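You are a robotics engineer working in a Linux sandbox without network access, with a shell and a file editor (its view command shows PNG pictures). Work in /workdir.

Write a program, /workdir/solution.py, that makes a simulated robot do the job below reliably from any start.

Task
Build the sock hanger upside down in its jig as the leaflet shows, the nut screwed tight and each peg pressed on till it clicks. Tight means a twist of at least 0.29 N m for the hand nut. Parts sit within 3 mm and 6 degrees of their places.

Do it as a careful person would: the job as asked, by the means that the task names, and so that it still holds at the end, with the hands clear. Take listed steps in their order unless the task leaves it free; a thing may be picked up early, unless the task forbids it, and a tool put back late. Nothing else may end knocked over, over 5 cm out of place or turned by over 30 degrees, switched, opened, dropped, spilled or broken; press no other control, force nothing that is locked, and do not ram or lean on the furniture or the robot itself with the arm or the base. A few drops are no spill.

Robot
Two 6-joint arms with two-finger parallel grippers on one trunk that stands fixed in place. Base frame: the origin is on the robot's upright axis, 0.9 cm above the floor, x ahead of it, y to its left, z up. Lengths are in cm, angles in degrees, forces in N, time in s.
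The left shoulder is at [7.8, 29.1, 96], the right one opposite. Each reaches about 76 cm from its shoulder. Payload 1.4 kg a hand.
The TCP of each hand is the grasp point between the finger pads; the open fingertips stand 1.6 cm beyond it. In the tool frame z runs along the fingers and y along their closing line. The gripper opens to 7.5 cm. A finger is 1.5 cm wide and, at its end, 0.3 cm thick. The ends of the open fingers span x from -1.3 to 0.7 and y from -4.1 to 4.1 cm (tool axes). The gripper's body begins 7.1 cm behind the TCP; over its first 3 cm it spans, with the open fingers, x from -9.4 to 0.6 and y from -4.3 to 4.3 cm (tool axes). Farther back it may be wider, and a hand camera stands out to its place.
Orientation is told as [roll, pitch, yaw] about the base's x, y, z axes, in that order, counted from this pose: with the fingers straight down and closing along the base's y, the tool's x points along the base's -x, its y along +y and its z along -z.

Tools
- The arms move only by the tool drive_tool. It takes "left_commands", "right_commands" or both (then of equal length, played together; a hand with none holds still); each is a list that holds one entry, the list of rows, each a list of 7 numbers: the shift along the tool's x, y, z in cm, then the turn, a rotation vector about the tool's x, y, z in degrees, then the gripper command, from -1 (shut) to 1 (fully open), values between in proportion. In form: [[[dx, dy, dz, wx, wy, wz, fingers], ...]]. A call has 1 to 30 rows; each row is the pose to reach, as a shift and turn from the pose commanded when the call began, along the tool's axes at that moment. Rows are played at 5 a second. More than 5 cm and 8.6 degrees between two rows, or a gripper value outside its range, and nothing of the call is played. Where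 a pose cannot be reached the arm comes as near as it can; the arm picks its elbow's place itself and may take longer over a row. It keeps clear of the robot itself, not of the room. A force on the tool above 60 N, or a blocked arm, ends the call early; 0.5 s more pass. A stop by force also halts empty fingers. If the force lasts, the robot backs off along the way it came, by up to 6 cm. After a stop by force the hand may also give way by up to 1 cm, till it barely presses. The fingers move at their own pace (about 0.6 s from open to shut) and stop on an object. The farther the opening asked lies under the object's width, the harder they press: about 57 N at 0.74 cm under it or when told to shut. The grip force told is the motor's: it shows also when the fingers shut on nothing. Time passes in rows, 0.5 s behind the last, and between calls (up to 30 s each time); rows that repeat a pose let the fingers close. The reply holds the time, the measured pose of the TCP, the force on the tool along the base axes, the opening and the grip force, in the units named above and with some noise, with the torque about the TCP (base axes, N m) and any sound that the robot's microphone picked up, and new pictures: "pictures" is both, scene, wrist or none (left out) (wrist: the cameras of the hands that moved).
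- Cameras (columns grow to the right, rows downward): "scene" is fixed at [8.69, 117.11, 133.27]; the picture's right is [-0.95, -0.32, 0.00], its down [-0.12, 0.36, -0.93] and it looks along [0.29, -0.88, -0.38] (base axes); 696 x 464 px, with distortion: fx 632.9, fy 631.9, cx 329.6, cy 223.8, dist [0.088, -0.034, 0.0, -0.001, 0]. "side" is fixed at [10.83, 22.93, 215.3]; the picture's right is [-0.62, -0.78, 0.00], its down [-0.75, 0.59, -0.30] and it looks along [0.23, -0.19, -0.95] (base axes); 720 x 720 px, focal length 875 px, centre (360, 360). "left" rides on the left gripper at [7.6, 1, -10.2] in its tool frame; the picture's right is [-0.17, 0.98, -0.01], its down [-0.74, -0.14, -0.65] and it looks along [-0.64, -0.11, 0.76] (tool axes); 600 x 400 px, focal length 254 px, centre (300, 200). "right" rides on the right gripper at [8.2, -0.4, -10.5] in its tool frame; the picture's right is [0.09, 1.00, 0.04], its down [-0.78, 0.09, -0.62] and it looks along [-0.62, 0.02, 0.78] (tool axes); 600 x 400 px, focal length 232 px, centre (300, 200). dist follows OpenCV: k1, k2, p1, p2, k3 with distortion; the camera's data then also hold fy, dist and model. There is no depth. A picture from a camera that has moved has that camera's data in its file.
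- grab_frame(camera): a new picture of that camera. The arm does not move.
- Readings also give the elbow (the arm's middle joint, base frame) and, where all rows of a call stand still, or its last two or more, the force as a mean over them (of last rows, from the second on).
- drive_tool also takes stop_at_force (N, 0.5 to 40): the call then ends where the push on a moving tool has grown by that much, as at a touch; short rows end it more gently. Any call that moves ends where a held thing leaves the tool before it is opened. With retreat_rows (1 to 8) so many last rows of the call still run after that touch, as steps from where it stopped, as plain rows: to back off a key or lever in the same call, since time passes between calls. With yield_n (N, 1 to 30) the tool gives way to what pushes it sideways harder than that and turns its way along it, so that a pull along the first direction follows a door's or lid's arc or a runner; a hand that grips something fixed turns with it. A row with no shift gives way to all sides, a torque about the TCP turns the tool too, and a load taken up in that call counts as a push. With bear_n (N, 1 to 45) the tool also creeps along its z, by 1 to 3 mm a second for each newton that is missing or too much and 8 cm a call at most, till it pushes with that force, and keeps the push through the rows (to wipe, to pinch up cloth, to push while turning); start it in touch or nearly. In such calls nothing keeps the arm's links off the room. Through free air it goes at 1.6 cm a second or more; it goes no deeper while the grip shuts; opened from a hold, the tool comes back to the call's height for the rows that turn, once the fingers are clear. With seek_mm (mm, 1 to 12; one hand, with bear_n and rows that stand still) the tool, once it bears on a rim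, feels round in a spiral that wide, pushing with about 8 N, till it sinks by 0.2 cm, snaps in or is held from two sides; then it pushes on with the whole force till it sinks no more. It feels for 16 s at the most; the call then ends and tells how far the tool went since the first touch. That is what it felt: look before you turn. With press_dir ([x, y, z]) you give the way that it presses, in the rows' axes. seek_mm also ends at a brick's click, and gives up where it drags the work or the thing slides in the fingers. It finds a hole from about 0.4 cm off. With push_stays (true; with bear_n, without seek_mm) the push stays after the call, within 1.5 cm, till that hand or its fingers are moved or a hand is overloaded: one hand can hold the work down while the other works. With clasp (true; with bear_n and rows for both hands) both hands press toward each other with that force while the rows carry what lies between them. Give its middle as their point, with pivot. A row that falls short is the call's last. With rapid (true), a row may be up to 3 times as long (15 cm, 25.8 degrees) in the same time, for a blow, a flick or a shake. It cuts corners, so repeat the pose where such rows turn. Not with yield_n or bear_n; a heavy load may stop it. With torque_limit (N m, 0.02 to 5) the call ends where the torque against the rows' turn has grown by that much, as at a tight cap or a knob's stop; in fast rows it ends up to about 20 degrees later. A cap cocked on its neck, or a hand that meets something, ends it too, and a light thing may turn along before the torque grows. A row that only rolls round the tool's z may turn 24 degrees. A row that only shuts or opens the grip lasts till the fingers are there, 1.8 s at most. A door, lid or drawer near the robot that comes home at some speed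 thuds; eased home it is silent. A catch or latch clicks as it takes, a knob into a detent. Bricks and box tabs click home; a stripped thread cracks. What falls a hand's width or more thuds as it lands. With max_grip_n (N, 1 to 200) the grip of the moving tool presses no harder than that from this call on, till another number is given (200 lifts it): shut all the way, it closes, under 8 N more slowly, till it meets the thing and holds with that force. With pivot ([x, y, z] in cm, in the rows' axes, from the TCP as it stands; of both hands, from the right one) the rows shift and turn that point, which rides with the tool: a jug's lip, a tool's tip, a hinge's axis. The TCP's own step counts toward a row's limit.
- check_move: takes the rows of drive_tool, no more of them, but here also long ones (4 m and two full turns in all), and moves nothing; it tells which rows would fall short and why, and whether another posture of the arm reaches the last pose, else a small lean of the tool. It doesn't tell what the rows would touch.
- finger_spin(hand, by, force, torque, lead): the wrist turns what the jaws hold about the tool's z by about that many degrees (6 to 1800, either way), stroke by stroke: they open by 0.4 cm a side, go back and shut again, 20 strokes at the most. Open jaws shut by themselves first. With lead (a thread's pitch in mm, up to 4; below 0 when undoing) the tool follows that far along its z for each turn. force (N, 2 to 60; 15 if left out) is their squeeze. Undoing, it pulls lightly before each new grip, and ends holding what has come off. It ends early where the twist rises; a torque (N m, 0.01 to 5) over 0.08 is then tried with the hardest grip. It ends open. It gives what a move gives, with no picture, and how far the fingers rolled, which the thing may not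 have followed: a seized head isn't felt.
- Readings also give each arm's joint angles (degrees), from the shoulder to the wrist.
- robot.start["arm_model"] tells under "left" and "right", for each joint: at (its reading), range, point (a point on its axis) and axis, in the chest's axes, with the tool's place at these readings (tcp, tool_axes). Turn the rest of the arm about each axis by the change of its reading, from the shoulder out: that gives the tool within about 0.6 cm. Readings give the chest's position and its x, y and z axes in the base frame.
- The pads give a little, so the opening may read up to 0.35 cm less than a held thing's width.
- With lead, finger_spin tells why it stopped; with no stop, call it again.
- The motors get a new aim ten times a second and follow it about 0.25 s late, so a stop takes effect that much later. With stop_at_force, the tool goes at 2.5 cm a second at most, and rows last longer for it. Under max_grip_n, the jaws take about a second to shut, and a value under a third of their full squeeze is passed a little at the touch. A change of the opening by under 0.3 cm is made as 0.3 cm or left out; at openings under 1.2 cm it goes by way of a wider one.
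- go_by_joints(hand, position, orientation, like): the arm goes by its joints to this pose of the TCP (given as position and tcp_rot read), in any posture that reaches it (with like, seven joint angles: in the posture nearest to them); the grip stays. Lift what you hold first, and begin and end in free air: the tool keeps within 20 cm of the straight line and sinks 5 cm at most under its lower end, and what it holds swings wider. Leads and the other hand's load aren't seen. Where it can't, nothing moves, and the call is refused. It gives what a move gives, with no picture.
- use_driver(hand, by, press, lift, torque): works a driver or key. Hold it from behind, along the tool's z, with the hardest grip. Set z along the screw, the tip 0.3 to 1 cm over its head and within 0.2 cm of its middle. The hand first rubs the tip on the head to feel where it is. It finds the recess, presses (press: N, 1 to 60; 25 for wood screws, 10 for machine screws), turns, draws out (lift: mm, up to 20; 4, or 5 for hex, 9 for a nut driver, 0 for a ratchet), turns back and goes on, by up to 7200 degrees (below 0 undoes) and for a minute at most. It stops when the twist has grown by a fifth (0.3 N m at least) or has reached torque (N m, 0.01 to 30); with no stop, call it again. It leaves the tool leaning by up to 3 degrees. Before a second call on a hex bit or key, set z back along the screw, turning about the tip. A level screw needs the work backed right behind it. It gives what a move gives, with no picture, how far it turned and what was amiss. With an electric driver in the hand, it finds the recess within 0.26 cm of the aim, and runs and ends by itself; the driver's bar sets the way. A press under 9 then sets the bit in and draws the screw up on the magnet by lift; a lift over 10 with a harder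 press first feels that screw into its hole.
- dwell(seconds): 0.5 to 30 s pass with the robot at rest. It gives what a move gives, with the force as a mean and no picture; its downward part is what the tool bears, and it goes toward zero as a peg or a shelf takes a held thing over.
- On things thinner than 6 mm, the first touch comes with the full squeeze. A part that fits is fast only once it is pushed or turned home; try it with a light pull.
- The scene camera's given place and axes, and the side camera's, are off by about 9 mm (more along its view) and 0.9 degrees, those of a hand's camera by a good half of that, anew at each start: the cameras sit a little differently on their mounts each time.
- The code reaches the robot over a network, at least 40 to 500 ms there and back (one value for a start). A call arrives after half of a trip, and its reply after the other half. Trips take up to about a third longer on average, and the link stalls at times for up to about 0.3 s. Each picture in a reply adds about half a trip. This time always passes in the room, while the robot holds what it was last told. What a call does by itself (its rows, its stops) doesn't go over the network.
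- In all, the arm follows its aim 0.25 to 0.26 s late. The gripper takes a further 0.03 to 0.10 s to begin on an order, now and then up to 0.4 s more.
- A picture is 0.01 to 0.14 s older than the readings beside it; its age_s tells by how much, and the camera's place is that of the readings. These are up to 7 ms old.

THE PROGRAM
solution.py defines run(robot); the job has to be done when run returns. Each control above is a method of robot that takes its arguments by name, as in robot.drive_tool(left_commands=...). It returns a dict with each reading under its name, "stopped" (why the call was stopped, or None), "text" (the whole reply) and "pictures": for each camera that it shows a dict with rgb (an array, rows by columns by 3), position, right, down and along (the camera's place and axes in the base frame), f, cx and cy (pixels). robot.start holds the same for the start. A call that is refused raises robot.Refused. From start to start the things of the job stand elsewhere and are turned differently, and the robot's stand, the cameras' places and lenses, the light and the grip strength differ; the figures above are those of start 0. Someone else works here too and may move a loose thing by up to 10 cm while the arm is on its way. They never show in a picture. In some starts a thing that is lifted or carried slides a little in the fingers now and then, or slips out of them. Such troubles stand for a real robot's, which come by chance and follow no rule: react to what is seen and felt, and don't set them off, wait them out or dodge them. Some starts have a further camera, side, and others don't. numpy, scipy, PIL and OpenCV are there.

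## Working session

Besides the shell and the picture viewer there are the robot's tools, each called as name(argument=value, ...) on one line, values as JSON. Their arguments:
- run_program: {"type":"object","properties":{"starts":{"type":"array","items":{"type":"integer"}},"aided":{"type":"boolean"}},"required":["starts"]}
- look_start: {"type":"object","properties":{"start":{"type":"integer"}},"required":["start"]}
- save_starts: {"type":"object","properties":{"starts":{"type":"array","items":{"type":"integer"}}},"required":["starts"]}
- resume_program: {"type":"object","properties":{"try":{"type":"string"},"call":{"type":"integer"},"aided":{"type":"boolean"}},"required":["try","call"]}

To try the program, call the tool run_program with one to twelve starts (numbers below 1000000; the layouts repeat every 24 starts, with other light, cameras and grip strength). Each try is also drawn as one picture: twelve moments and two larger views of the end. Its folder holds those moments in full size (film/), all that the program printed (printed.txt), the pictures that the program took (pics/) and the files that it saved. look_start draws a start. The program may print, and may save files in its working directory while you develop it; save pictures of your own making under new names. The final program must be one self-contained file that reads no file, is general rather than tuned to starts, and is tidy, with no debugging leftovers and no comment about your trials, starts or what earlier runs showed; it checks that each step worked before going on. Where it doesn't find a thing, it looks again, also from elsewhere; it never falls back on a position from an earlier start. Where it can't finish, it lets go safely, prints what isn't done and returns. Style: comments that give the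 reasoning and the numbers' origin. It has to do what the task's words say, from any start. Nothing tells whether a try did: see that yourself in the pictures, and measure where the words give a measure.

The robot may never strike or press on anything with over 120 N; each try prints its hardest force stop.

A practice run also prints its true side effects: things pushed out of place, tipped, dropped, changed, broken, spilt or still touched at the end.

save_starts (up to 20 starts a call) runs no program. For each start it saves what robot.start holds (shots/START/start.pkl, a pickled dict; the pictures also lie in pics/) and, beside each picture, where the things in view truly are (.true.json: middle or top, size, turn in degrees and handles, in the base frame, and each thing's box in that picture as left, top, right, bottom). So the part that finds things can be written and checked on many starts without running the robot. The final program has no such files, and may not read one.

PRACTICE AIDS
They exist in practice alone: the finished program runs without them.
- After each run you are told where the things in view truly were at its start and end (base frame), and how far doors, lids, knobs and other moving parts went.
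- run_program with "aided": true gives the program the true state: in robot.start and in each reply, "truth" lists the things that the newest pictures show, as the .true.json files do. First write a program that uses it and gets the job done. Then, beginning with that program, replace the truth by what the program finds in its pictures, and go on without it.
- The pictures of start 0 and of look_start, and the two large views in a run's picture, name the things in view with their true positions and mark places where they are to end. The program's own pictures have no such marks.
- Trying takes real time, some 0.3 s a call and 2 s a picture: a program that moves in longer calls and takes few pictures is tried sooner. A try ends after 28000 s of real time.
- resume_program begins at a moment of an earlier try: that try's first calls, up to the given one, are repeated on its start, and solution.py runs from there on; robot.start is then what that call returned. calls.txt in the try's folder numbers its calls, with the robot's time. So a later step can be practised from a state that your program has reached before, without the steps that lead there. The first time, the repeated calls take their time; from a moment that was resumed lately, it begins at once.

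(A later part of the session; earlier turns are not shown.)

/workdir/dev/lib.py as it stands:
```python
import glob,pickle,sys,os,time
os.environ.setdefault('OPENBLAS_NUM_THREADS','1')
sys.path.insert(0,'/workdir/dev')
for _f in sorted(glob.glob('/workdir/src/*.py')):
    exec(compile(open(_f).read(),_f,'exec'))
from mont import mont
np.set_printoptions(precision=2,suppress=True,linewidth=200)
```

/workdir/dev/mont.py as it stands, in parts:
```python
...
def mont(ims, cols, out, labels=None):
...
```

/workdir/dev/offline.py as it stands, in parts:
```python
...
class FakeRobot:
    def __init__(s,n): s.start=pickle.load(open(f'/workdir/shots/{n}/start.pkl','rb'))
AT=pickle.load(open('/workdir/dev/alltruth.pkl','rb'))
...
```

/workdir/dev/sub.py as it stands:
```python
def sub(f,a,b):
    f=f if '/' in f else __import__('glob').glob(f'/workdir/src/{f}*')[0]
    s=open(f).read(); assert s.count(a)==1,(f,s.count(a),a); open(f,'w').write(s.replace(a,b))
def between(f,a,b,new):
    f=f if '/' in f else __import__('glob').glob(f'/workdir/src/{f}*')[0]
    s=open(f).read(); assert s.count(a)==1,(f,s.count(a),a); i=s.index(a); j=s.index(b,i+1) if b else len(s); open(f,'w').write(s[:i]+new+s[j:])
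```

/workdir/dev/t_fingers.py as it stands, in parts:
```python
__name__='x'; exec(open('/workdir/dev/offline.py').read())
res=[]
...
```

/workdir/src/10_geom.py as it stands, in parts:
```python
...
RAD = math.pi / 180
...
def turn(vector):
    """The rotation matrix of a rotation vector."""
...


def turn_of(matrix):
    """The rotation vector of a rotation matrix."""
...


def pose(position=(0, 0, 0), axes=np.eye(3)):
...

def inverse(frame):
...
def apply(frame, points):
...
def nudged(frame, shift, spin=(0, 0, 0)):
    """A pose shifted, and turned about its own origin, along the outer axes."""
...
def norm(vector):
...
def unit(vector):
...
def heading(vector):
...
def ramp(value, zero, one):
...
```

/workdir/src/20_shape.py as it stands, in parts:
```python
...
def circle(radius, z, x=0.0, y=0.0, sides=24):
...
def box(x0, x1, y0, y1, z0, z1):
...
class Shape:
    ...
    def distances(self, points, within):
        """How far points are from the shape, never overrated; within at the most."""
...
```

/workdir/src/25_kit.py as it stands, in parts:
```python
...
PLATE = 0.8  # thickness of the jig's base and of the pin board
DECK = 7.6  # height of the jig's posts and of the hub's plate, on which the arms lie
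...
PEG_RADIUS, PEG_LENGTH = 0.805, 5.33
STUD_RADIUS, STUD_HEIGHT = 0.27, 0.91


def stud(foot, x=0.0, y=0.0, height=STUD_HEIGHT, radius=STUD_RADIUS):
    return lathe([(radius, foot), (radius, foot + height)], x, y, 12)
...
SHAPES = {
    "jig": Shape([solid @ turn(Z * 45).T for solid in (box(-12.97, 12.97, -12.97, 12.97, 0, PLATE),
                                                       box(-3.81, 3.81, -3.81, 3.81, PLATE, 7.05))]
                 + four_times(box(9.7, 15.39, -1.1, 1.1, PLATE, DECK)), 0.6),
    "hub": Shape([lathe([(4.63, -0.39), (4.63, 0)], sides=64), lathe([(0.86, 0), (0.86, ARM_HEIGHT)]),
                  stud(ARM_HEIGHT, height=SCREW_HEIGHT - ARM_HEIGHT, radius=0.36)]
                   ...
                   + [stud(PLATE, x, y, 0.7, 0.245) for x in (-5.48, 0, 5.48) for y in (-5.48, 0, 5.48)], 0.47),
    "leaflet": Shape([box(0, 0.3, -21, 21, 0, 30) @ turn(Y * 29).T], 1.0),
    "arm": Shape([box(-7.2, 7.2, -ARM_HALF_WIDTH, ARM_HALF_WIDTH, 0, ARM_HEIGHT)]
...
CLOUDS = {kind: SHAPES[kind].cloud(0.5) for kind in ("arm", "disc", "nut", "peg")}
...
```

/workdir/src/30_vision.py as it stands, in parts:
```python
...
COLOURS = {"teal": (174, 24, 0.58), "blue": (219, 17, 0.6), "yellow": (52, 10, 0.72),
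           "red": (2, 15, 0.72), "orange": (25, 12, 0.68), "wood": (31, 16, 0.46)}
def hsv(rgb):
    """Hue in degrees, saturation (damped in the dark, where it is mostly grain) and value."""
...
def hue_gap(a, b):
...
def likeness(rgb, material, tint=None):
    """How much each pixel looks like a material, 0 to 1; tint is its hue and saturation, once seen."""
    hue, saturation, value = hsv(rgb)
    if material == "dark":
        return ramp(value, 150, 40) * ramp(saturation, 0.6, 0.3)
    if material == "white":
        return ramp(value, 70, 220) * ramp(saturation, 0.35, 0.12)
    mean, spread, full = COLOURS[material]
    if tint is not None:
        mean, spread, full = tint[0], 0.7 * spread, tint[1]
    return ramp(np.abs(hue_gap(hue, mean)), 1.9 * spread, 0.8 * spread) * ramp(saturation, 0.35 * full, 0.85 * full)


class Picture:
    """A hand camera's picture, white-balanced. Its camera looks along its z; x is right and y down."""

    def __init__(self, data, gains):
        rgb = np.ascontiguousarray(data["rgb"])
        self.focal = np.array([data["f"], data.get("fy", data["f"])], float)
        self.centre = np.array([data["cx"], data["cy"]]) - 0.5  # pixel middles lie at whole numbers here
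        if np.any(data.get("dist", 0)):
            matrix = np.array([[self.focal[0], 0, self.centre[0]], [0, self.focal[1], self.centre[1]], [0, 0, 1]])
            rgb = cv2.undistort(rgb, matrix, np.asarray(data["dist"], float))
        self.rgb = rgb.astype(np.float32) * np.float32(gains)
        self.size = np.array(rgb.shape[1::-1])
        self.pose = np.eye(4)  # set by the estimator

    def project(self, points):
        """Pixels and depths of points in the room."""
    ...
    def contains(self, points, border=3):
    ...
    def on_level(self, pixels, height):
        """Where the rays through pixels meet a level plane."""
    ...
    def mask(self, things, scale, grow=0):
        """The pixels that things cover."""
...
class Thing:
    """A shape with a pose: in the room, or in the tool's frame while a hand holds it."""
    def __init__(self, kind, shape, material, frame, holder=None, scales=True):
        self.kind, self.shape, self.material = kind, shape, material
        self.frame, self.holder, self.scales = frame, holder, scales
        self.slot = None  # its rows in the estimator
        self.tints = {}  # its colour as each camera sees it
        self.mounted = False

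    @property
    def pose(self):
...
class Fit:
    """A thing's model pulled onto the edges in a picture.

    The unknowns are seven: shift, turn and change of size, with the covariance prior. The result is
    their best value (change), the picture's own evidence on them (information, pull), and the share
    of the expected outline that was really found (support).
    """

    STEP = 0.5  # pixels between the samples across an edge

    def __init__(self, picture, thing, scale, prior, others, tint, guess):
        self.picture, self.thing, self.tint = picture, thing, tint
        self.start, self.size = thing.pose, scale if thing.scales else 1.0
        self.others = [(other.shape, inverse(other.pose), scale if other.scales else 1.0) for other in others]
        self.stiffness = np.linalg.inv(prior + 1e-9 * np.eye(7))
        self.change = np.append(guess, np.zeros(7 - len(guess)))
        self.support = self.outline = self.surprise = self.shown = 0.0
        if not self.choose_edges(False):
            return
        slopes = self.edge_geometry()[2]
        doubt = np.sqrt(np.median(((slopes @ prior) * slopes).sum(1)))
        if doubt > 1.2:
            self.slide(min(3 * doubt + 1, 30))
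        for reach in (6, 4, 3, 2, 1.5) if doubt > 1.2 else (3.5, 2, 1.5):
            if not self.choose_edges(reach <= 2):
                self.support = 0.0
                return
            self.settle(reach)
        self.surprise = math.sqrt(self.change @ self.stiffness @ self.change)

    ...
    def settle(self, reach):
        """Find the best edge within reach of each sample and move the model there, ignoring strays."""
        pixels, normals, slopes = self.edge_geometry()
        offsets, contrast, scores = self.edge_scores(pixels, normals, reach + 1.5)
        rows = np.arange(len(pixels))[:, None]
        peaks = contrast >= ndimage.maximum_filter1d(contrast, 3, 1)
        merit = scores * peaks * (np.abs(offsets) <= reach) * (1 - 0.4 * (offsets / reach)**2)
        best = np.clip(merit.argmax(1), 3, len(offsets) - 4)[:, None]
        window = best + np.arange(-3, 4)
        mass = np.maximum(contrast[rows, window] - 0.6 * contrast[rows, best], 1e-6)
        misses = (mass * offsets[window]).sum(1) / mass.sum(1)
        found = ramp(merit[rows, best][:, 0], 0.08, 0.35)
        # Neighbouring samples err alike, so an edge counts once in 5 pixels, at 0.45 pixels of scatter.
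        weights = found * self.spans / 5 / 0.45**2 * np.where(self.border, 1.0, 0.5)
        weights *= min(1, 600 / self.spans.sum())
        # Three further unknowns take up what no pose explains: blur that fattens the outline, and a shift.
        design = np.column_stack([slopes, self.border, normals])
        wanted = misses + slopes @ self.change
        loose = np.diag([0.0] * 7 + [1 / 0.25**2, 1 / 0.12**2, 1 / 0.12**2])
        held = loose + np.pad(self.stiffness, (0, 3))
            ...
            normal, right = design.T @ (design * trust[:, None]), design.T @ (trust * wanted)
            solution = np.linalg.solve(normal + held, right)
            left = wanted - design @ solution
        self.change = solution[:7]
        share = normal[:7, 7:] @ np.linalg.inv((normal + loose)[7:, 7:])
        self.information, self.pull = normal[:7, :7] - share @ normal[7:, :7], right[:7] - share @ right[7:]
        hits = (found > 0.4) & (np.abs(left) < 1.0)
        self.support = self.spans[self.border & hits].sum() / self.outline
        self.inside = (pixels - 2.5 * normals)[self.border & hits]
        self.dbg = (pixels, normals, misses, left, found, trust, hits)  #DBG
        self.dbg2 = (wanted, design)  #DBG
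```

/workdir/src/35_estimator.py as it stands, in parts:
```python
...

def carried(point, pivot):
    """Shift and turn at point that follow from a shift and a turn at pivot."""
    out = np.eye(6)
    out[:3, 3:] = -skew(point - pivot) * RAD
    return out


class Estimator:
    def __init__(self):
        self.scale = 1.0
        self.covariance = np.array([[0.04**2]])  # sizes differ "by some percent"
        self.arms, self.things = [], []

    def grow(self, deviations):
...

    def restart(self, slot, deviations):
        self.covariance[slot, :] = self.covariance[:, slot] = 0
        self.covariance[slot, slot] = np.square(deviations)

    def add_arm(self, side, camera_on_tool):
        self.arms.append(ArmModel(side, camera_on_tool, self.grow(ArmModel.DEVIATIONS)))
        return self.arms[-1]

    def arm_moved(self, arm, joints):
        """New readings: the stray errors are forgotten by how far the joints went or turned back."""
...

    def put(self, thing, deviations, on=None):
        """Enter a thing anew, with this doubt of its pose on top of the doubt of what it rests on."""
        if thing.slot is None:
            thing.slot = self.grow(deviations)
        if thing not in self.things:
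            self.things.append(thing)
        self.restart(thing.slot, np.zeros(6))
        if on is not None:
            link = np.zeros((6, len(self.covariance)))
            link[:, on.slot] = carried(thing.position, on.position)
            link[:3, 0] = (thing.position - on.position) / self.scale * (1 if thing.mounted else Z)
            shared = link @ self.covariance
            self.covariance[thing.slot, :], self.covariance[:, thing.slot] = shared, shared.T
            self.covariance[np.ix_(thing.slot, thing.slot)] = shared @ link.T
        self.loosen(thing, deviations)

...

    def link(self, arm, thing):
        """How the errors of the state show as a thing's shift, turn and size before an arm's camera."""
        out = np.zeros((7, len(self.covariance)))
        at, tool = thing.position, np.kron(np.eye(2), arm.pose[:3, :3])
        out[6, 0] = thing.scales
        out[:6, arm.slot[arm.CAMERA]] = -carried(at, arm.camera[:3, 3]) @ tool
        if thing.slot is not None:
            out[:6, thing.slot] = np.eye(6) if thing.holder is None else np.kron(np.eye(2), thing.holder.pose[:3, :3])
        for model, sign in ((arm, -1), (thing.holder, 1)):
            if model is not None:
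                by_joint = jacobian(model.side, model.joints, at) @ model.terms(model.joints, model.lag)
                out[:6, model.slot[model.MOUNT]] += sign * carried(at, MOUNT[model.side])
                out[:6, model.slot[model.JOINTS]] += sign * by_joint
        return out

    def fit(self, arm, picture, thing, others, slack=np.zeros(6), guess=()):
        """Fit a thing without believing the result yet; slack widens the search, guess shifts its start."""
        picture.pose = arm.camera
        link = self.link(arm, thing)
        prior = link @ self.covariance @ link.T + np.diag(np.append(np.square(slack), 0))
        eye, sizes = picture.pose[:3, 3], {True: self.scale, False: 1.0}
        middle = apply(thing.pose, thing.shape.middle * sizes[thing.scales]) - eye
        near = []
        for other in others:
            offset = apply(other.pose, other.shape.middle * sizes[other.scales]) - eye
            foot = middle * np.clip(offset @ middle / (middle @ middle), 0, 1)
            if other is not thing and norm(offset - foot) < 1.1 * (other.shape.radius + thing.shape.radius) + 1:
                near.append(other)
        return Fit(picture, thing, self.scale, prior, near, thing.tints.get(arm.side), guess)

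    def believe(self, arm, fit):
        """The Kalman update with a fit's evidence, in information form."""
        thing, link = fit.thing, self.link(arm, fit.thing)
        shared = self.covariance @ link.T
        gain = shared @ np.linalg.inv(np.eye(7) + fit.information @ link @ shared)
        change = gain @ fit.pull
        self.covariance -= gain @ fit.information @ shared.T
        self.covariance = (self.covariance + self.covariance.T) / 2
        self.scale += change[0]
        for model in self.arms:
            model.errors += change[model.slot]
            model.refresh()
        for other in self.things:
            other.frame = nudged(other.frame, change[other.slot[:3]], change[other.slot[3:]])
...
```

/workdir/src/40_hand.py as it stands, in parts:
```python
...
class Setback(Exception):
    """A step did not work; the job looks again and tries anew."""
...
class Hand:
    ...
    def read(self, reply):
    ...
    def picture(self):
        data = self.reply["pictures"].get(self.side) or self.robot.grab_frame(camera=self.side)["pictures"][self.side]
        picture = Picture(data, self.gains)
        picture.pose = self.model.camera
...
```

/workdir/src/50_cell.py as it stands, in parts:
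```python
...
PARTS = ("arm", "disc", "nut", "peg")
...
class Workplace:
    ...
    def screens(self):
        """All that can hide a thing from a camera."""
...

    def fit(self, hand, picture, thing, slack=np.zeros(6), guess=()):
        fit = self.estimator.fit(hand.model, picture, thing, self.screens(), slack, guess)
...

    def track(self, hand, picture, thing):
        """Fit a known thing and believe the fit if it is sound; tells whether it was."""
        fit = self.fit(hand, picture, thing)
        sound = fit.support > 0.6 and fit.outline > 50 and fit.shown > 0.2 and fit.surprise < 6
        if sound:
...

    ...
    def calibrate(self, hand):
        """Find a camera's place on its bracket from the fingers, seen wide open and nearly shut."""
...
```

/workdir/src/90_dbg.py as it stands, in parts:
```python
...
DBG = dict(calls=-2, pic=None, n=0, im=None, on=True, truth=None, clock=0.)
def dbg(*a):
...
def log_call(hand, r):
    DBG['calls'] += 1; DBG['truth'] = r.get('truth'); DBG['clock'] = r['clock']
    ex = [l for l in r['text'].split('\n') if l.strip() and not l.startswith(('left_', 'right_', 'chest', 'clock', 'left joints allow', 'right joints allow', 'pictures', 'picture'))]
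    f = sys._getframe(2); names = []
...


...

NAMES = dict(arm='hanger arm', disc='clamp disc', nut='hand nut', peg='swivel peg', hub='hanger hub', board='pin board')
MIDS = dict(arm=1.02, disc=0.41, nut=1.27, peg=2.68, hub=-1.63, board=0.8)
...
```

View /workdir/pics/m.png

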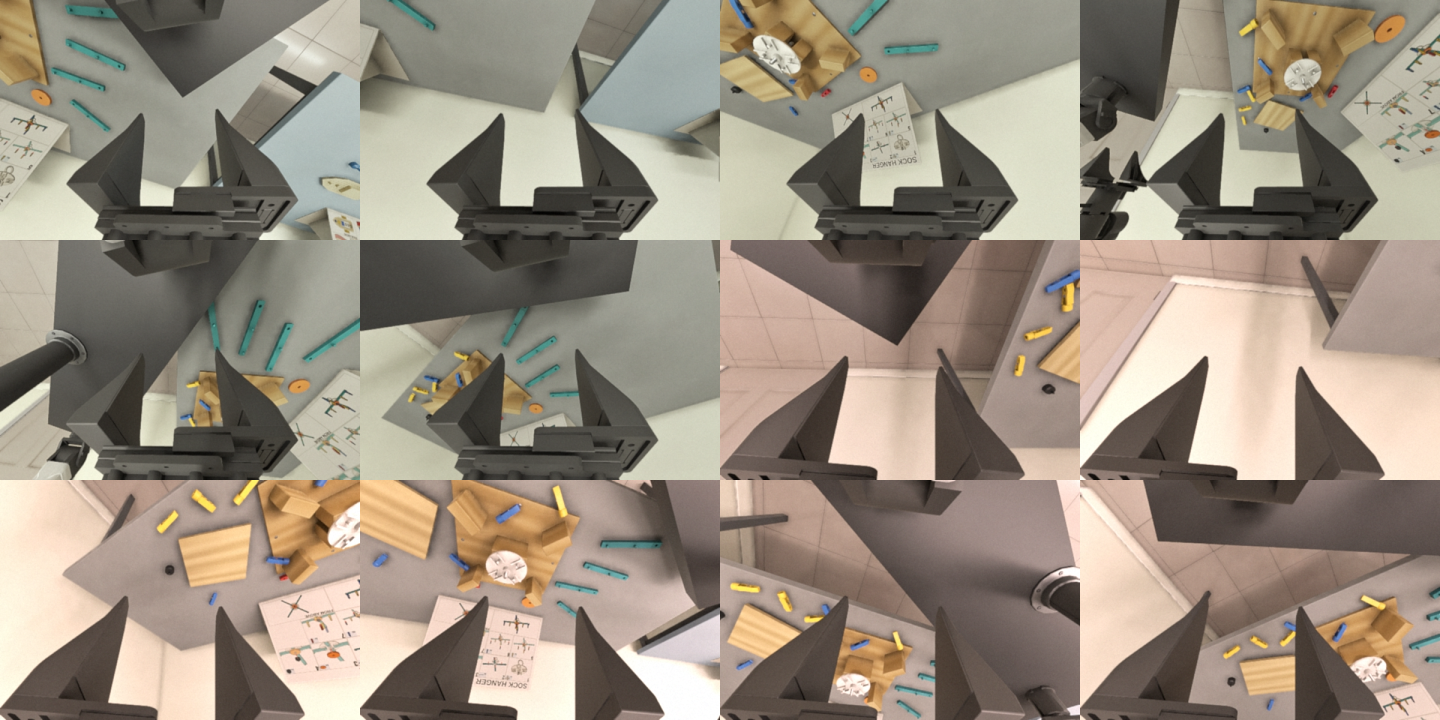

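```bash
cd /workdir && python - <<'EOF'
exec(open('/workdir/dev/sub.py').read())
sub('35','''def carried(point, pivot):''','''def doubt(shift, spin, axes=np.eye(3)):
    """The covariance of a pose, from standard deviations along and about some axes."""
    root = np.kron(np.eye(2), axes) * np.concatenate([shift * np.ones(3), spin * np.ones(3)])
    return root @ root.T


def carried(point, pivot):''')
between('35','    def restart(self','    def add_arm','')
between('35','    def put(self','        if on is not None','''    def put(self, thing, covariance, on=None):
        """Enter a thing anew, with this doubt of its pose on top of the doubt of what it rests on."""
        if thing not in self.things:
            thing.slot = self.spare_slots.pop() if self.spare_slots else self.grow(np.zeros(6))
            self.things.append(thing)
        self.covariance[thing.slot, :] = self.covariance[:, thing.slot] = 0
''')
between('35','        self.loosen(thing, deviations)','    def link(','''        self.loosen(thing, covariance)

    def loosen(self, thing, covariance):
        self.covariance[np.ix_(thing.slot, thing.slot)] += covariance

    def forget(self, thing):
        self.things.remove(thing)
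        self.spare_slots.append(thing.slot)
        thing.slot = None

''')
sub('35','self.arms, self.things = [], []','self.arms, self.things, self.spare_slots = [], [], []')
sub('35','slack=np.zeros(6), guess','slack=np.zeros((6, 6)), guess')
sub('50','slack=np.zeros(6), guess','slack=np.zeros((6, 6)), guess')
sub('35','np.diag(np.append(np.square(slack), 0))','np.pad(slack, (0, 1))')
sub('30','self.support = self.outline = self.surprise = self.shown = 0.0','self.support = self.merit = self.outline = self.surprise = self.shown = 0.0')
sub('30','                self.support = 0.0\n','                self.support = self.merit = 0.0\n')
sub('30','''        merit = scores * peaks * (np.abs(offsets) <= reach) * (1 - 0.4 * (offsets / reach)**2)
        best = np.clip(merit.argmax(1)''','''        scores = scores * peaks * (np.abs(offsets) <= reach) * (1 - 0.4 * (offsets / reach)**2)
        best = np.clip(scores.argmax(1)''')
sub('30','ramp(merit[rows, best]','ramp(scores[rows, best]')
sub('30','''        self.inside = ''','''        self.merit = (found * np.exp(-(left / 0.8)**2)) @ self.spans / self.spans.sum()
        self.inside = ''')
sub('30','of the expected outline that was really found (support).','of the expected outline that was really found (support). Merit also counts the inner edges, and how closely.')
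sub('30','''        self.mounted = False
''','''        self.mounted = False
        self.trust = self.bias = 0.0  # the evidence that it is there, and that it lies this way round
''')
sub('30','''    def __init__(self, data, gains):
        rgb =''','''    def __init__(self, data, gains, model):
        rgb =''')
sub('30',"self.pose = np.eye(4)  # set by the estimator","self.pose, self.joints, self.hidden = model.camera, model.joints, None")
between('40','        picture = Picture(data, self.gains)',None,'''        picture = Picture(data, self.gains, self.model)
        picture.hidden = picture.mask([self.fingers, self.palm], 1.0, 3)
        return picture


''')
sub('30','''    if material == "white":''','''    if material == "print":  # many thin dark lines on a pale ground
        ground = cv2.morphologyEx(value, cv2.MORPH_CLOSE, np.ones((5, 5), np.uint8))
        return ramp(cv2.blur(np.float32((value < 0.85 * ground) & (ground > 80)), (25, 25)), 0.01, 0.07)
    if material == "white":''')
EOF
cat > src/55_find.py <<'EOF'
# ---------------------------------------------------------------------------
# Finding things. Colours, seen from above, say roughly where a thing may lie;
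# only a fit of its edges makes it count as found.
# ---------------------------------------------------------------------------

KIT = {"teal": ("arm", 4), "orange": ("disc", 1), "dark": ("nut", 1),
       "yellow": ("peg", 4), "blue": ("peg", 4), "red": ("peg", 1)}
# How a part rests on a level top, with its middle over the origin. A peg's jaws hang 3 degrees below its socket.
RESTS = {"arm": pose(), "disc": pose(), "nut": pose(), "peg": pose((-PEG_LENGTH / 2, 0, PEG_RADIUS + 0.07), turn(Y * 93))}


def footprint(points, yaw, cell, rim):
    """A template of the points' hull, seen from above: it adds up to 1 inside, and to -1 on a rim around it."""
    half = int((norm(points[:, :2]).max() + rim) / cell) + 2
    inside = np.zeros((2 * half + 1,) * 2, np.uint8)
    cells = (points @ turn(Z * yaw).T)[:, :2] / cell + half
    cv2.fillConvexPoly(inside, cv2.convexHull(np.int32(cells * 8)), 1, shift=3)
    around = (ndimage.distance_transform_edt(inside == 0) <= rim / cell) & (inside == 0)
    return np.float32(inside / inside.sum() - around / max(around.sum(), 1))


def level_grid(middle, reach, cell):
    steps = np.arange(-reach, reach + cell / 2, cell)
    return np.stack([*np.meshgrid(steps + middle[0], steps + middle[1]), np.zeros((len(steps),) * 2)], -1)


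def seen_from_above(picture, image, points):
    """An image's values at a grid of points in the room; 0 outside the picture."""
    pixels, depth = picture.project(points)
    return cv2.remap(np.float32(image), np.float32(pixels), None, cv2.INTER_LINEAR) * (depth > 2)


def best_places(scores, grid, yaws, count, apart):
    """The highest peaks of a stack of score maps, one for each yaw: score, position and yaw."""
    top = scores.max(0)
    for _ in range(count):
        at = np.unravel_index(top.argmax(), top.shape)
        yield top[at], grid[at], yaws[scores[(slice(None), *at)].argmax()]
        top[norm(grid - grid[at]) < apart] = -np.inf


class Finder(Workplace):
    def recall(self, hand, picture):
        """Put an arm's model back to where a picture was taken."""
        self.estimator.arm_moved(hand.model, picture.joints)
        picture.pose = hand.model.camera

    def find_fixture(self, views, kind, material, layers, period, table):
        """Search all pictures at once. A layer is (material, points of a level outline, width of its rim, weight)."""
        grid, yaws = level_grid((45, 0), 80, 1.0), np.arange(0, period, 5)
        scores = np.zeros((len(yaws), *grid.shape[:2]))
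        clear = [~(picture.hidden | picture.mask(self.things + [self.shelf], self.scale, 3)) for _, picture in views]
        votes = {look: [(2 * likeness(picture.rgb, look) - 1) * free for (_, picture), free in zip(views, clear)]
                 for look in {layer[0] for layer in layers}}
        for look, points, rim, weight in layers:
            level = grid + Z * (table + points[0, 2])
            total, count = (sum(seen_from_above(picture, image, level) for (_, picture), image in zip(views, images))
                            for images in (votes[look], clear))
            evidence = np.float32((total - 1) / (count + 1))
            scores += [weight * cv2.filter2D(evidence, -1, footprint(points, yaw, 1.0, rim)) for yaw in yaws]
        found = []
        for _, position, yaw in best_places(scores, grid, yaws, 3, 5):
            thing = Thing(kind, SHAPES[kind], material, pose(position + Z * table, turn(Z * yaw)), scales=kind != "leaflet")
            slack = doubt((1.3, 1.3, 1.0 if kind == "jig" else 0.02), (0.05, 0.05, 3))
            worth = []
            for hand, picture in views:
                self.recall(hand, picture)
                fit = self.fit(hand, picture, thing, slack)
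                worth.append(fit.support**2 * fit.outline)
            found.append((sum(worth), thing, worth))
        _, thing, worth = max(found, key=lambda entry: entry[0])
        dbg("fixture", kind, [(round(f[0]), f[1].position, round(heading(f[1].pose[:3, 0]))) for f in found])  #DBG
        self.estimator.put(thing, slack, self.jig)
        for index in np.argsort(worth)[::-1]:
            self.recall(*views[index])
            thing.trust += self.track(*views[index], thing, 0.45)
        if not thing.trust and kind != "leaflet":  # an unsure leaflet is still worth keeping clear of
            self.estimator.forget(thing)
            return None
        return thing

    def find_fixtures(self, views):
        """Find the jig with its hub, the pin board and the leaflet."""
        plate, top = SHAPES["jig"].corners[0][4:], circle(4, DECK)
        self.jig = self.find_fixture(views, "jig", "wood", [("wood", plate, 4, 1), ("white", top, 0, 0.5)], 90, TABLE_GUESS)
        if self.jig is None:
            raise Setback("the jig is not in sight")
        self.hub = Thing("hub", SHAPES["hub"], "white", self.jig.pose @ pose(Z * DECK * self.scale))
        self.hub.mounted = True
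        self.estimator.put(self.hub, doubt((0.08, 0.08, 0.03), (0.1, 0.1, 0.8)), self.jig)
        self.find_fixture(views, "board", "wood", [("wood", SHAPES["board"].corners[0][4:], 3, 1)], 90, self.table)
        lean = math.tan(LEAFLET_LEAN * RAD)
        rows = [("print", box(z * lean - 1, z * lean + 1, -21, 21, z, z)[0], 0, 1) for z in (3, 9, 15, 21)]
        beside = [("print", box(0, 8, y - 3, y + 3, 6, 6)[0], 0, -0.7) for y in (-25, 25)]
        before = ("print", box(-6, -1, -21, 21, 0, 0)[0], 0, -1)
        self.find_fixture(views, "leaflet", "white", rows + beside + [before], 360, self.table)

    def heights(self, points, but=None):
        """The height above the table of whatever lies under each point, up to a part's thickness above the plates."""
        levels = np.arange(0.1, 2.6, 0.2) * self.scale
        probes = (points[:, None] * (1, 1, 0) + np.outer(self.table + levels, Z)).reshape(-1, 3)
        filled = np.zeros(len(probes), bool)
        for thing in self.things:
            if thing is not but and thing.holder is None and thing.scales:
                filled |= thing.shape.distances(apply(inverse(thing.pose), probes) / self.scale, 0.1) < 0
        return (filled.reshape(len(points), -1) * (levels + 0.1 * self.scale)).max(1)

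    def resting(self, kind, position, yaw, but=None):
        """The pose of a part that lies there, and its doubt: a part near a step may be propped up on it."""
        frame = pose((*position[:2], self.table), turn(Z * yaw))
        rest = pose(RESTS[kind][:3, 3] * self.scale, RESTS[kind][:3, :3])
        under = self.heights(apply(frame @ rest, CLOUDS[kind] * self.scale), but)
        frame[2, 3] += min(np.percentile(under, 70), PLATE * self.scale)
        lift, tilt = (0.03, 0.5) if np.ptp(under) < 0.1 else (0.3, 4 if kind == "arm" else 9)
        spin = (12, max(tilt, 1.5), 7) if kind == "peg" else (tilt, tilt, 5)
        return frame @ rest, doubt((0.35, 0.35, lift), spin, frame[:3, :3])

    def other_ways(self, part):
        """Poses that look much like a part's own: the same way round, and end for end."""
        ends = [part.pose]
        if part.kind in ("arm", "peg"):
            middle = Z * PEG_LENGTH / 2 * self.scale if part.kind == "peg" else 0 * Z
            along = part.pose[:3, 2 if part.kind == "peg" else 0]
            aside = unit(np.cross(Z, along))
            flip = turn(180 * np.cross(along, aside)) @ turn(aside * 6 * (part.kind == "peg"))
            ends.append(nudged(part.pose @ pose(middle), 0, turn_of(flip)) @ pose(-middle))
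        return [[end @ pose(axes=turn(Z * roll)) for roll in ((0, 90) if part.kind == "peg" else (0,))] for end in ends]

    def try_ways(self, hand, picture, part, slack):
        """The best fit for each way round of a part."""
        others = [thing for thing in self.screens() if thing is not part]
        fits = []
        for frames in self.other_ways(part):
            twins = [Thing(part.kind, part.shape, part.material, frame) for frame in frames]
            for twin in twins:
                twin.tints = part.tints
            fits.append(max((self.estimator.fit(hand.model, picture, twin, others, slack) for twin in twins),
                            key=lambda fit: fit.merit))
        return fits

    def review(self, hand, picture, part):
        """Check a loose part against a picture: is it still there, and which way round? Tells whether it was seen."""
        middle = apply(part.pose, part.shape.middle * self.scale)
        if not picture.contains(middle):
            return False
        sharpness = min(picture.focal[0] / norm(middle - picture.pose[:3, 3]) / 10, 1.5)**2  # 1 at 10 pixels a cm
        fits = self.try_ways(hand, picture, part, doubt((0.2, 0.2, 0.1), 5 if part.kind == "peg" else 2))
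        weight = sharpness * min(fit.shown for fit in fits)**2
        support = max(fit.support for fit in fits)
        part.trust = min(part.trust + weight * np.interp(support, (0.35, 0.6, 0.8), (-3, 0, 1)), 2)
        dbg("      review", part.material, middle, "w %.2f" % weight, [(round(f.support, 2), round(f.merit, 2)) for f in fits], "trust %.1f bias %.2f" % (part.trust, part.bias))  #DBG
        if part.trust < 0:
            self.estimator.forget(part)
        if support < 0.6:
            return False
        part.bias = min(part.bias + weight * (fits[0].merit - fits[-1].merit), 0.3)
        best = fits[0] if part.bias >= 0 else fits[-1]
        if not np.allclose(best.start, part.pose) and (part.bias < 0 or weight > 0.4):
            self.enter(part, best.start)
        part.bias = abs(part.bias)
        self.estimator.loosen(part, doubt((0.05, 0.05, 0.01), 0.5))
        if self.track(hand, picture, part):
            return True
        self.enter(part, best.pose)  # it has been pushed a little
        return self.track(hand, picture, part)

    def enter(self, part, frame):
        middle = apply(frame, part.shape.middle * self.scale)
        part.frame = frame
        yaw = heading(frame[:3, 2 if part.kind == "peg" else 0])
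        self.estimator.put(part, self.resting(part.kind, middle, yaw, part)[1], self.jig)

    def discover(self, hand, picture, material):
        """Enter the parts of one colour that a picture shows and that aren't known yet."""
        kind = KIT[material][0]
        outline = apply(RESTS[kind], CLOUDS[kind]) * self.scale
        height = self.table + outline[:, 2].mean()
        like = likeness(picture.rgb, material)
        if material in ("yellow", "orange", "red"):  # on and near wood, only what is more vivid than the wood counts
            wood = self.jig.tints.get(hand.side, COLOURS["wood"][::2])
            hue, saturation, _ = hsv(picture.rgb)
            like *= ramp(np.abs(hue_gap(hue, wood[0])) / 50 + saturation - wood[1], 0.1, 0.25)
        blind = picture.hidden | picture.mask([self.shelf] + [t for t in self.things if t.kind == "leaflet"], self.scale, 3)
        known = picture.mask([thing for thing in self.things if thing.kind in PARTS], self.scale, 2)
        count, labels, boxes, centres = cv2.connectedComponentsWithStats(np.uint8((like > 0.5) & ~blind & ~known))
        area = cv2.contourArea(cv2.convexHull(np.float32(outline[:, :2])))
        yaws = np.arange(0, 180, {"arm": 6, "peg": 12}.get(kind, 180))
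        for label in range(1, count):
            centre = picture.on_level(centres[label], height)
            reach = norm(centre - picture.pose[:3, 3])
            share = boxes[label, cv2.CC_STAT_AREA] * (picture.project(centre)[1] / picture.focal[0])**2 / area
            if not 0.2 < share < 8 or reach > 62:
                continue
            grid = level_grid(centre, 2 * SHAPES[kind].radius + 3, 0.25)
            level = grid + Z * (height + min(self.heights(centre[None])[0], PLATE))
            blob = cv2.dilate(np.uint8(labels == label), np.ones((5, 5), np.uint8)) * like
            for _ in range(1 + int(share)):
                plan = seen_from_above(picture, blob * ~known, level)
                scores = np.array([cv2.filter2D(plan, -1, footprint(outline, yaw, 0.25, 0.5)) for yaw in yaws])
                places = [place for place in best_places(scores, grid, yaws, 2, 1.0) if place[0] > 0.2]
                part = next(filter(None, (self.prove(hand, picture, material, *place[1:]) for place in places)), None)
                if part is None:
                    break
                known |= picture.mask([part], self.scale, 2)

    def prove(self, hand, picture, material, position, yaw):
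        """Enter a part that is thought to lie there, if its edges bear that out."""
        kind = KIT[material][0]
        frame, slack = self.resting(kind, position, yaw)
        fit = max(self.try_ways(hand, picture, Thing(kind, SHAPES[kind], material, frame), slack), key=lambda fit: fit.merit)
        middle = apply(fit.pose, SHAPES[kind].middle * self.scale)
        dbg("      prove", material, middle, "sup %.2f shown %.2f out %.0f sur %.1f" % (fit.support, fit.shown, fit.outline, fit.surprise))  #DBG
        taken = any(thing.shape.distances(apply(inverse(thing.pose), middle[None]) / self.scale, 1)[0] < 0.25
                    for thing in self.things if thing.kind in PARTS)
        if fit.support < 0.72 or fit.shown < 0.6 or fit.surprise > 5 or taken:
            return None
        part = fit.thing
        self.estimator.put(part, slack, self.jig)
        self.estimator.believe(hand.model, fit)
        self.review(hand, picture, part)
        return part

    def scan(self, hand, picture):
        """Bring everything that a picture shows up to date; gives the loose parts that were seen again."""
        for thing in self.things:
            if thing.kind in ("jig", "board"):
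                self.track(hand, picture, thing)
        seen = [part for part in self.loose() if self.review(hand, picture, part)]
        for material in KIT:
            self.discover(hand, picture, material)
        return seen

    def loose(self, material=None):
        return [thing for thing in self.things if thing.kind in PARTS and not thing.mounted
                and thing.holder is None and material in (None, thing.material)]


EOF
python - <<'EOF'
exec(open('/workdir/dev/sub.py').read())
sub('25','turn(Y * 29).T','turn(Y * LEAFLET_LEAN).T')
sub('25','STUD_RADIUS, STUD_HEIGHT = 0.27, 0.91\n','STUD_RADIUS, STUD_HEIGHT = 0.27, 0.91\nLEAFLET_LEAN = 29\nTABLE_GUESS = 74.0  # a usual table; it only starts the search, and the cameras find the true height\n')
sub('50','def track(self, hand, picture, thing):','def track(self, hand, picture, thing, support=0.6):')
sub('50','sound = fit.support > 0.6 and','sound = fit.support > support and')
EOF
cat > dev/t_find.py <<'EOF'
__name__='x'; exec(open('/workdir/dev/offline.py').read())
def wire(pic,W):
    im=np.clip(pic.rgb[...,::-1],0,255).astype(np.uint8).copy()
    for t in W.things:
        for c in t.shape.corners:
            px,d=pic.project(apply(t.pose,c*(W.scale if t.scales else 1)))
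            if d.min()>2: cv2.polylines(im,[cv2.convexHull(np.int32(px*8))],True,(0,0,255) if t.kind in PARTS else (0,255,0),1,cv2.LINE_AA,3)
    return im
def load(n):
    L=pickle.load(open(f'/workdir/runs/015_start{n}/log.pkl','rb'))
    for s,r in L: r['pictures'][s]['rgb']=cv2.imdecode(r['pictures'][s]['rgb'],1)
    R=FakeRobot(n); W=Finder(R); H=dict(left=W.hands[0],right=W.hands[1]); views=[]
    for k,h in zip((0,3),W.hands):
        h.read(L[k][1]); h.grip=lambda *a,h=h,k=k,**kw:h.read(L[k+1][1]); W.calibrate(h)
    for s,r in [L[0],L[3],L[2],L[5]]+L[6:]:
        H[s].read(r); views.append((H[s],H[s].picture()))
    for h in W.hands: h.read(L[5][1])
    return W,views
def report(W,n):
    T=AT[n]; DBG['truth']=T; out=[]; used=set(); E=[]
    for p in W.loose():
        c=apply(p.pose,Z*MIDS[p.kind]*W.scale); i=min((i for i,t in enumerate(T) if t['name']==NAMES[p.kind]),key=lambda i:norm(T[i]['centre']-c)); e=T[i]['centre']-c
        if norm(e)>1.8 or i in used: out.append('FALSE %s %s t%.1f'%(p.material,c.round(),p.trust)); continue
        used.add(i); E.append(e)
        if p.kind=='arm' and abs(hue_gap(heading(p.pose[:3,0]),T[i]['yaw']))>90: out.append('FLIP arm b%.2f'%p.bias)
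    out+=['MISS %s %s'%(t['name'],t['centre']) for i,t in enumerate(T) if i not in used and t['name'] not in ('hanger hub','pin board')]
    E=np.array(E); s=[t for t in T if t['name']=='hanger arm'][0]['size'][0]/14.4
    print(n,'scale %.3f/%.3f'%(W.scale,s),'err',E.mean(0),E.std(0),[(t.kind[0],int(t.trust)) for t in W.things if t.kind in('jig','board','leaflet')],'bias',np.array([p.bias for p in W.loose('teal')]),np.array([p.bias for p in W.loose() if p.kind=='peg']),*out)
if len(sys.argv)>1 and sys.argv[0].endswith('t_find.py'):
  ims=[]
  for n in map(int,sys.argv[1:]):
    t=time.time(); W,views=load(n); W.find_fixtures(views); t1=time.time()
    for h,p in views: W.recall(h,p); W.scan(h,p)
    report(W,n); 
    h,p=views[11]; W.recall(h,p); ims.append(cv2.resize(wire(p,W),None,fx=.65,fy=.65,interpolation=cv2.INTER_AREA))
  print('time %.1f %.1f'%(t1-t,time.time()-t1))
  mont(ims,4,'/workdir/pics/m.png',sys.argv[1:])
EOF
python dev/t_find.py 24 1 26 4 29 6 31 9 10 37 15 17
```

```text
24 scale 1.006/1.000 err [-0.15 -0.17  0.68] [0.14 0.24 0.09] [('j', 10), ('b', 9), ('l', 4)] bias [0.05 0.03 0.04 0.06] [0.25 0.17 0.1  0.19 0.11 0.03 0.01 0.08 0.07]
1 scale 1.050/1.056 err [ 0.29  0.09 -0.05] [0.23 0.19 0.13] [('j', 10), ('b', 8), ('l', 5)] bias [0.08 0.04 0.06 0.04] [0.21 0.2  0.15 0.12 0.12 0.08 0.09 0.14 0.07]
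26 scale 0.962/0.965 err [-0.13  0.44  0.37] [0.08 0.11 0.08] [('j', 9), ('b', 9), ('l', 9)] bias [0.03 0.03 0.05 0.05] [0.3  0.14 0.13 0.3  0.12 0.14 0.16 0.12 0.08]
4 scale 0.979/0.986 err [ 0.26 -0.58  0.12] [0.28 0.14 0.07] [('j', 8), ('b', 9), ('l', 6)] bias [0.14 0.11 0.07 0.1 ] [0.17 0.23 0.3  0.2  0.23 0.16 0.14 0.18 0.02]
29 scale 1.038/1.049 err [-0.41 -0.21 -0.03] [0.23 0.1  0.18] [('j', 8), ('b', 7), ('l', 8)] bias [0.06 0.03 0.05 0.04] [0.21 0.3  0.24 0.12 0.13 0.07 0.05 0.1  0.11] FALSE dark [26. -0. 76.] t0.7
6 scale 0.967/0.972 err [0.4  0.65 0.29] [0.31 0.15 0.06] [('j', 10), ('b', 8), ('l', 0)] bias [0.08 0.06 0.09 0.09] [0.21 0.16 0.28 0.19 0.14 0.15] MISS swivel peg [64.6, -14.7, 75.1] MISS swivel peg [59.9, -21.1, 75.1] MISS swivel peg [69.0, -7.8, 75.1]
31 scale 0.991/1.014 err [ 0.41  0.45 -0.69] [0.29 0.39 0.27] [('j', 9), ('b', 7), ('l', 2)] bias [0.04 0.17 0.04 0.03] [0.08 0.04 0.19 0.13 0.14 0.04 0.2  0.12 0.02] FALSE teal [55. 32. 77.] t0.8 MISS hanger arm [56.3, 32.5, 75.8]
9 scale 0.962/0.972 err [ 0.6  -0.42 -0.1 ] [0.22 0.16 0.06] [('j', 10), ('b', 10), ('l', 6)] bias [0.1  0.06 0.07 0.03] [0.14 0.26 0.28 0.05 0.16 0.1  0.04 0.05 0.07]
10 scale 0.985/0.972 err [-0.36 -0.26  1.19] [0.27 0.49 0.06] [('j', 10), ('b', 9), ('l', 6)] bias [0.06 0.06 0.07 0.04] [0.13 0.14 0.11 0.22 0.18 0.03 0.06 0.   0.05] FALSE orange [66. 30. 74.] t0.6 MISS clamp disc [65.4, 28.6, 75.0]
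37 scale 1.037/1.035 err [ 0.48 -0.2   0.56] [0.21 0.24 0.11] [('j', 10), ('b', 8), ('l', 4)] bias [0.05 0.05 0.06 0.05] [0.22 0.3  0.18 0.12 0.08 0.23 0.04 0.02] MISS swivel peg [30.1, 0.0, 75.7]
15 scale 0.957/0.965 err [ 0.08 -0.64  0.13] [0.29 0.21 0.09] [('j', 8), ('b', 4), ('l', 0)] bias [0.04 0.03 0.03 0.01] [0.06 0.11 0.09 0.05 0.09 0.11 0.23 0.13] MISS swivel peg [57.4, -50.1, 74.9]
17 scale 1.000/1.021 err [ 0.36 -0.43 -0.98] [0.31 0.48 0.08] [('j', 10), ('b', 7), ('l', 6)] bias [0.05 0.09 0.06 0.07] [0.16 0.14 0.16 0.09 0.15 0.21 0.09 0.25 0.07]
time 3.4 8.3
```

View /workdir/pics/m.png

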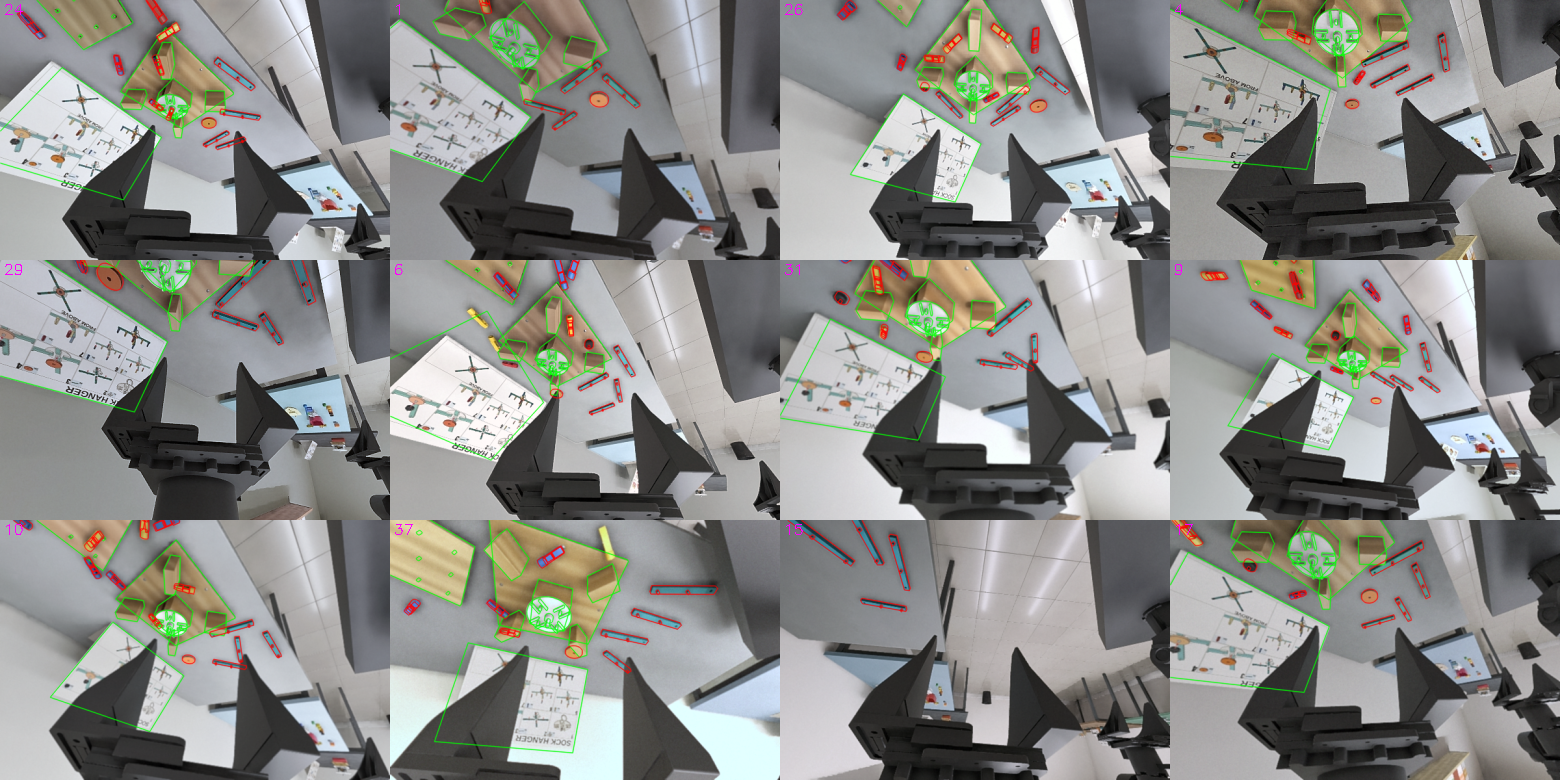

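```bash
cd /workdir && cat > /tmp/a.py <<'EOF'
exec(open('/workdir/dev/t_find.py').read())
ims=[]
for n,ks in ((6,(5,6,11)),(15,(6,10,9))):
    W,views=load(n)
    for k in ks:
        p=views[k][1]; im=np.clip(p.rgb[...,::-1],0,255).astype(np.uint8); l=likeness(p.rgb,'print')
        im=im.copy(); im[...,0]=im[...,0]*(1-l); ims.append(cv2.resize(im,None,fx=.7,fy=.7,interpolation=cv2.INTER_AREA))
mont(ims,3,'/workdir/pics/m.png')
EOF
python /tmp/a.py
```

```text
(no output)
```

View /workdir/pics/m.png

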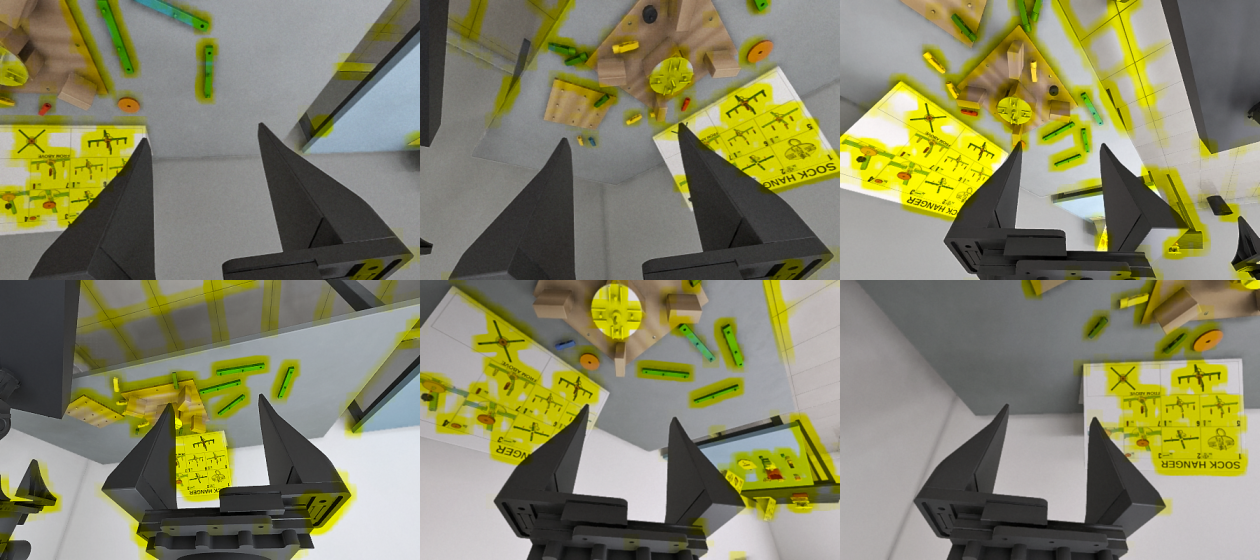

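```bash
cd /workdir && python - <<'EOF'
exec(open('/workdir/dev/sub.py').read())
between('55','        lean = math.tan','    def heights','''        self.find_fixture(views, "leaflet", "white", leaflet_layers(), 360, self.table)

''')
sub('55','class Finder(','''def leaflet_layers():
    """The leaflet shows as print higher up, and as paper that is paler than the table before and beside it."""
    def strip(z, y0, y1, ahead=0.0):
        x = z * math.tan(LEAFLET_LEAN * RAD) + ahead
        return box(x - 0.7, x + 0.7, y0, y1, z, z)[0]

    layers = [("print", strip(z, -20, 20), 0, 1) for z in (11, 16, 21)]
    for sign in (1, -1):
        layers.append(("white", strip(0, -21, 21, 1.4 * sign), 0, 2 * sign))
        layers += [("white", strip(4, end * (21 - 0.5 * sign), end * (21 - 4 * sign)), 0, 0.6 * sign) for end in (1, -1)]
    return layers


class Finder(''')
sub('35','''        gain = shared @ np.linalg.inv(np.eye(7) + fit.information @ link @ shared)''','''        scatter = 60 if thing.kind == "leaflet" else 1  # its print is easily taken for its edge
        gain = shared @ np.linalg.inv(scatter * np.eye(7) + fit.information @ link @ shared)''')
sub('dev/t_find.py',"'scale %.3f/%.3f'%(W.scale,s)","'scale %.3f/%.3f~%.3f'%(W.scale,s,W.estimator.covariance[0,0]**.5)")
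sub('dev/t_find.py',"'bias',np.array([p.bias for p in W.loose('teal')]),np.array([p.bias for p in W.loose() if p.kind=='peg']),","")
EOF
python dev/t_find.py 24 1 26 4 29 6 31 9 10 37 15 17
```

```text
24 scale 0.993/1.000~0.002 err [ 0.41 -0.08 -0.13] [0.11 0.1  0.08] [('j', 10), ('b', 9), ('l', 7)]
1 scale 1.054/1.056~0.002 err [0.15 0.11 0.21] [0.25 0.16 0.13] [('j', 10), ('b', 8), ('l', 5)]
26 scale 0.958/0.965~0.002 err [0.03 0.44 0.14] [0.08 0.11 0.08] [('j', 9), ('b', 9), ('l', 9)]
4 scale 0.979/0.986~0.002 err [ 0.25 -0.6   0.13] [0.29 0.14 0.08] [('j', 8), ('b', 9), ('l', 2)]
29 scale 1.036/1.049~0.002 err [-0.36 -0.18  0.  ] [0.21 0.12 0.18] [('j', 8), ('b', 7), ('l', 8)]
6 scale 0.966/0.972~0.002 err [0.48 0.7  0.28] [0.32 0.17 0.06] [('j', 10), ('b', 8), ('l', 6)]
31 scale 0.989/1.014~0.002 err [ 0.41  0.63 -0.82] [0.29 0.3  0.16] [('j', 9), ('b', 7), ('l', 5)] FALSE teal [51. 36. 78.] t0.3 FALSE teal [42. 34. 77.] t0.4
9 scale 0.962/0.972~0.002 err [ 0.59 -0.42 -0.06] [0.22 0.15 0.07] [('j', 10), ('b', 10), ('l', 6)]
10 scale 0.964/0.972~0.002 err [ 0.5  -0.24  0.09] [0.18 0.08 0.1 ] [('j', 10), ('b', 9), ('l', 0)]
37 scale 1.041/1.035~0.002 err [ 0.32 -0.14  0.76] [0.2  0.32 0.11] [('j', 10), ('b', 8), ('l', 5)] MISS swivel peg [30.1, 0.0, 75.7]
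15 scale 0.959/0.965~0.002 err [-0.01 -0.59  0.26] [0.27 0.23 0.08] [('j', 8), ('b', 4), ('l', 8)]
17 scale 1.010/1.021~0.002 err [ 0.03 -0.43 -0.36] [0.27 0.27 0.09] [('j', 10), ('b', 7), ('l', 7)]
time 3.4 7.8
```

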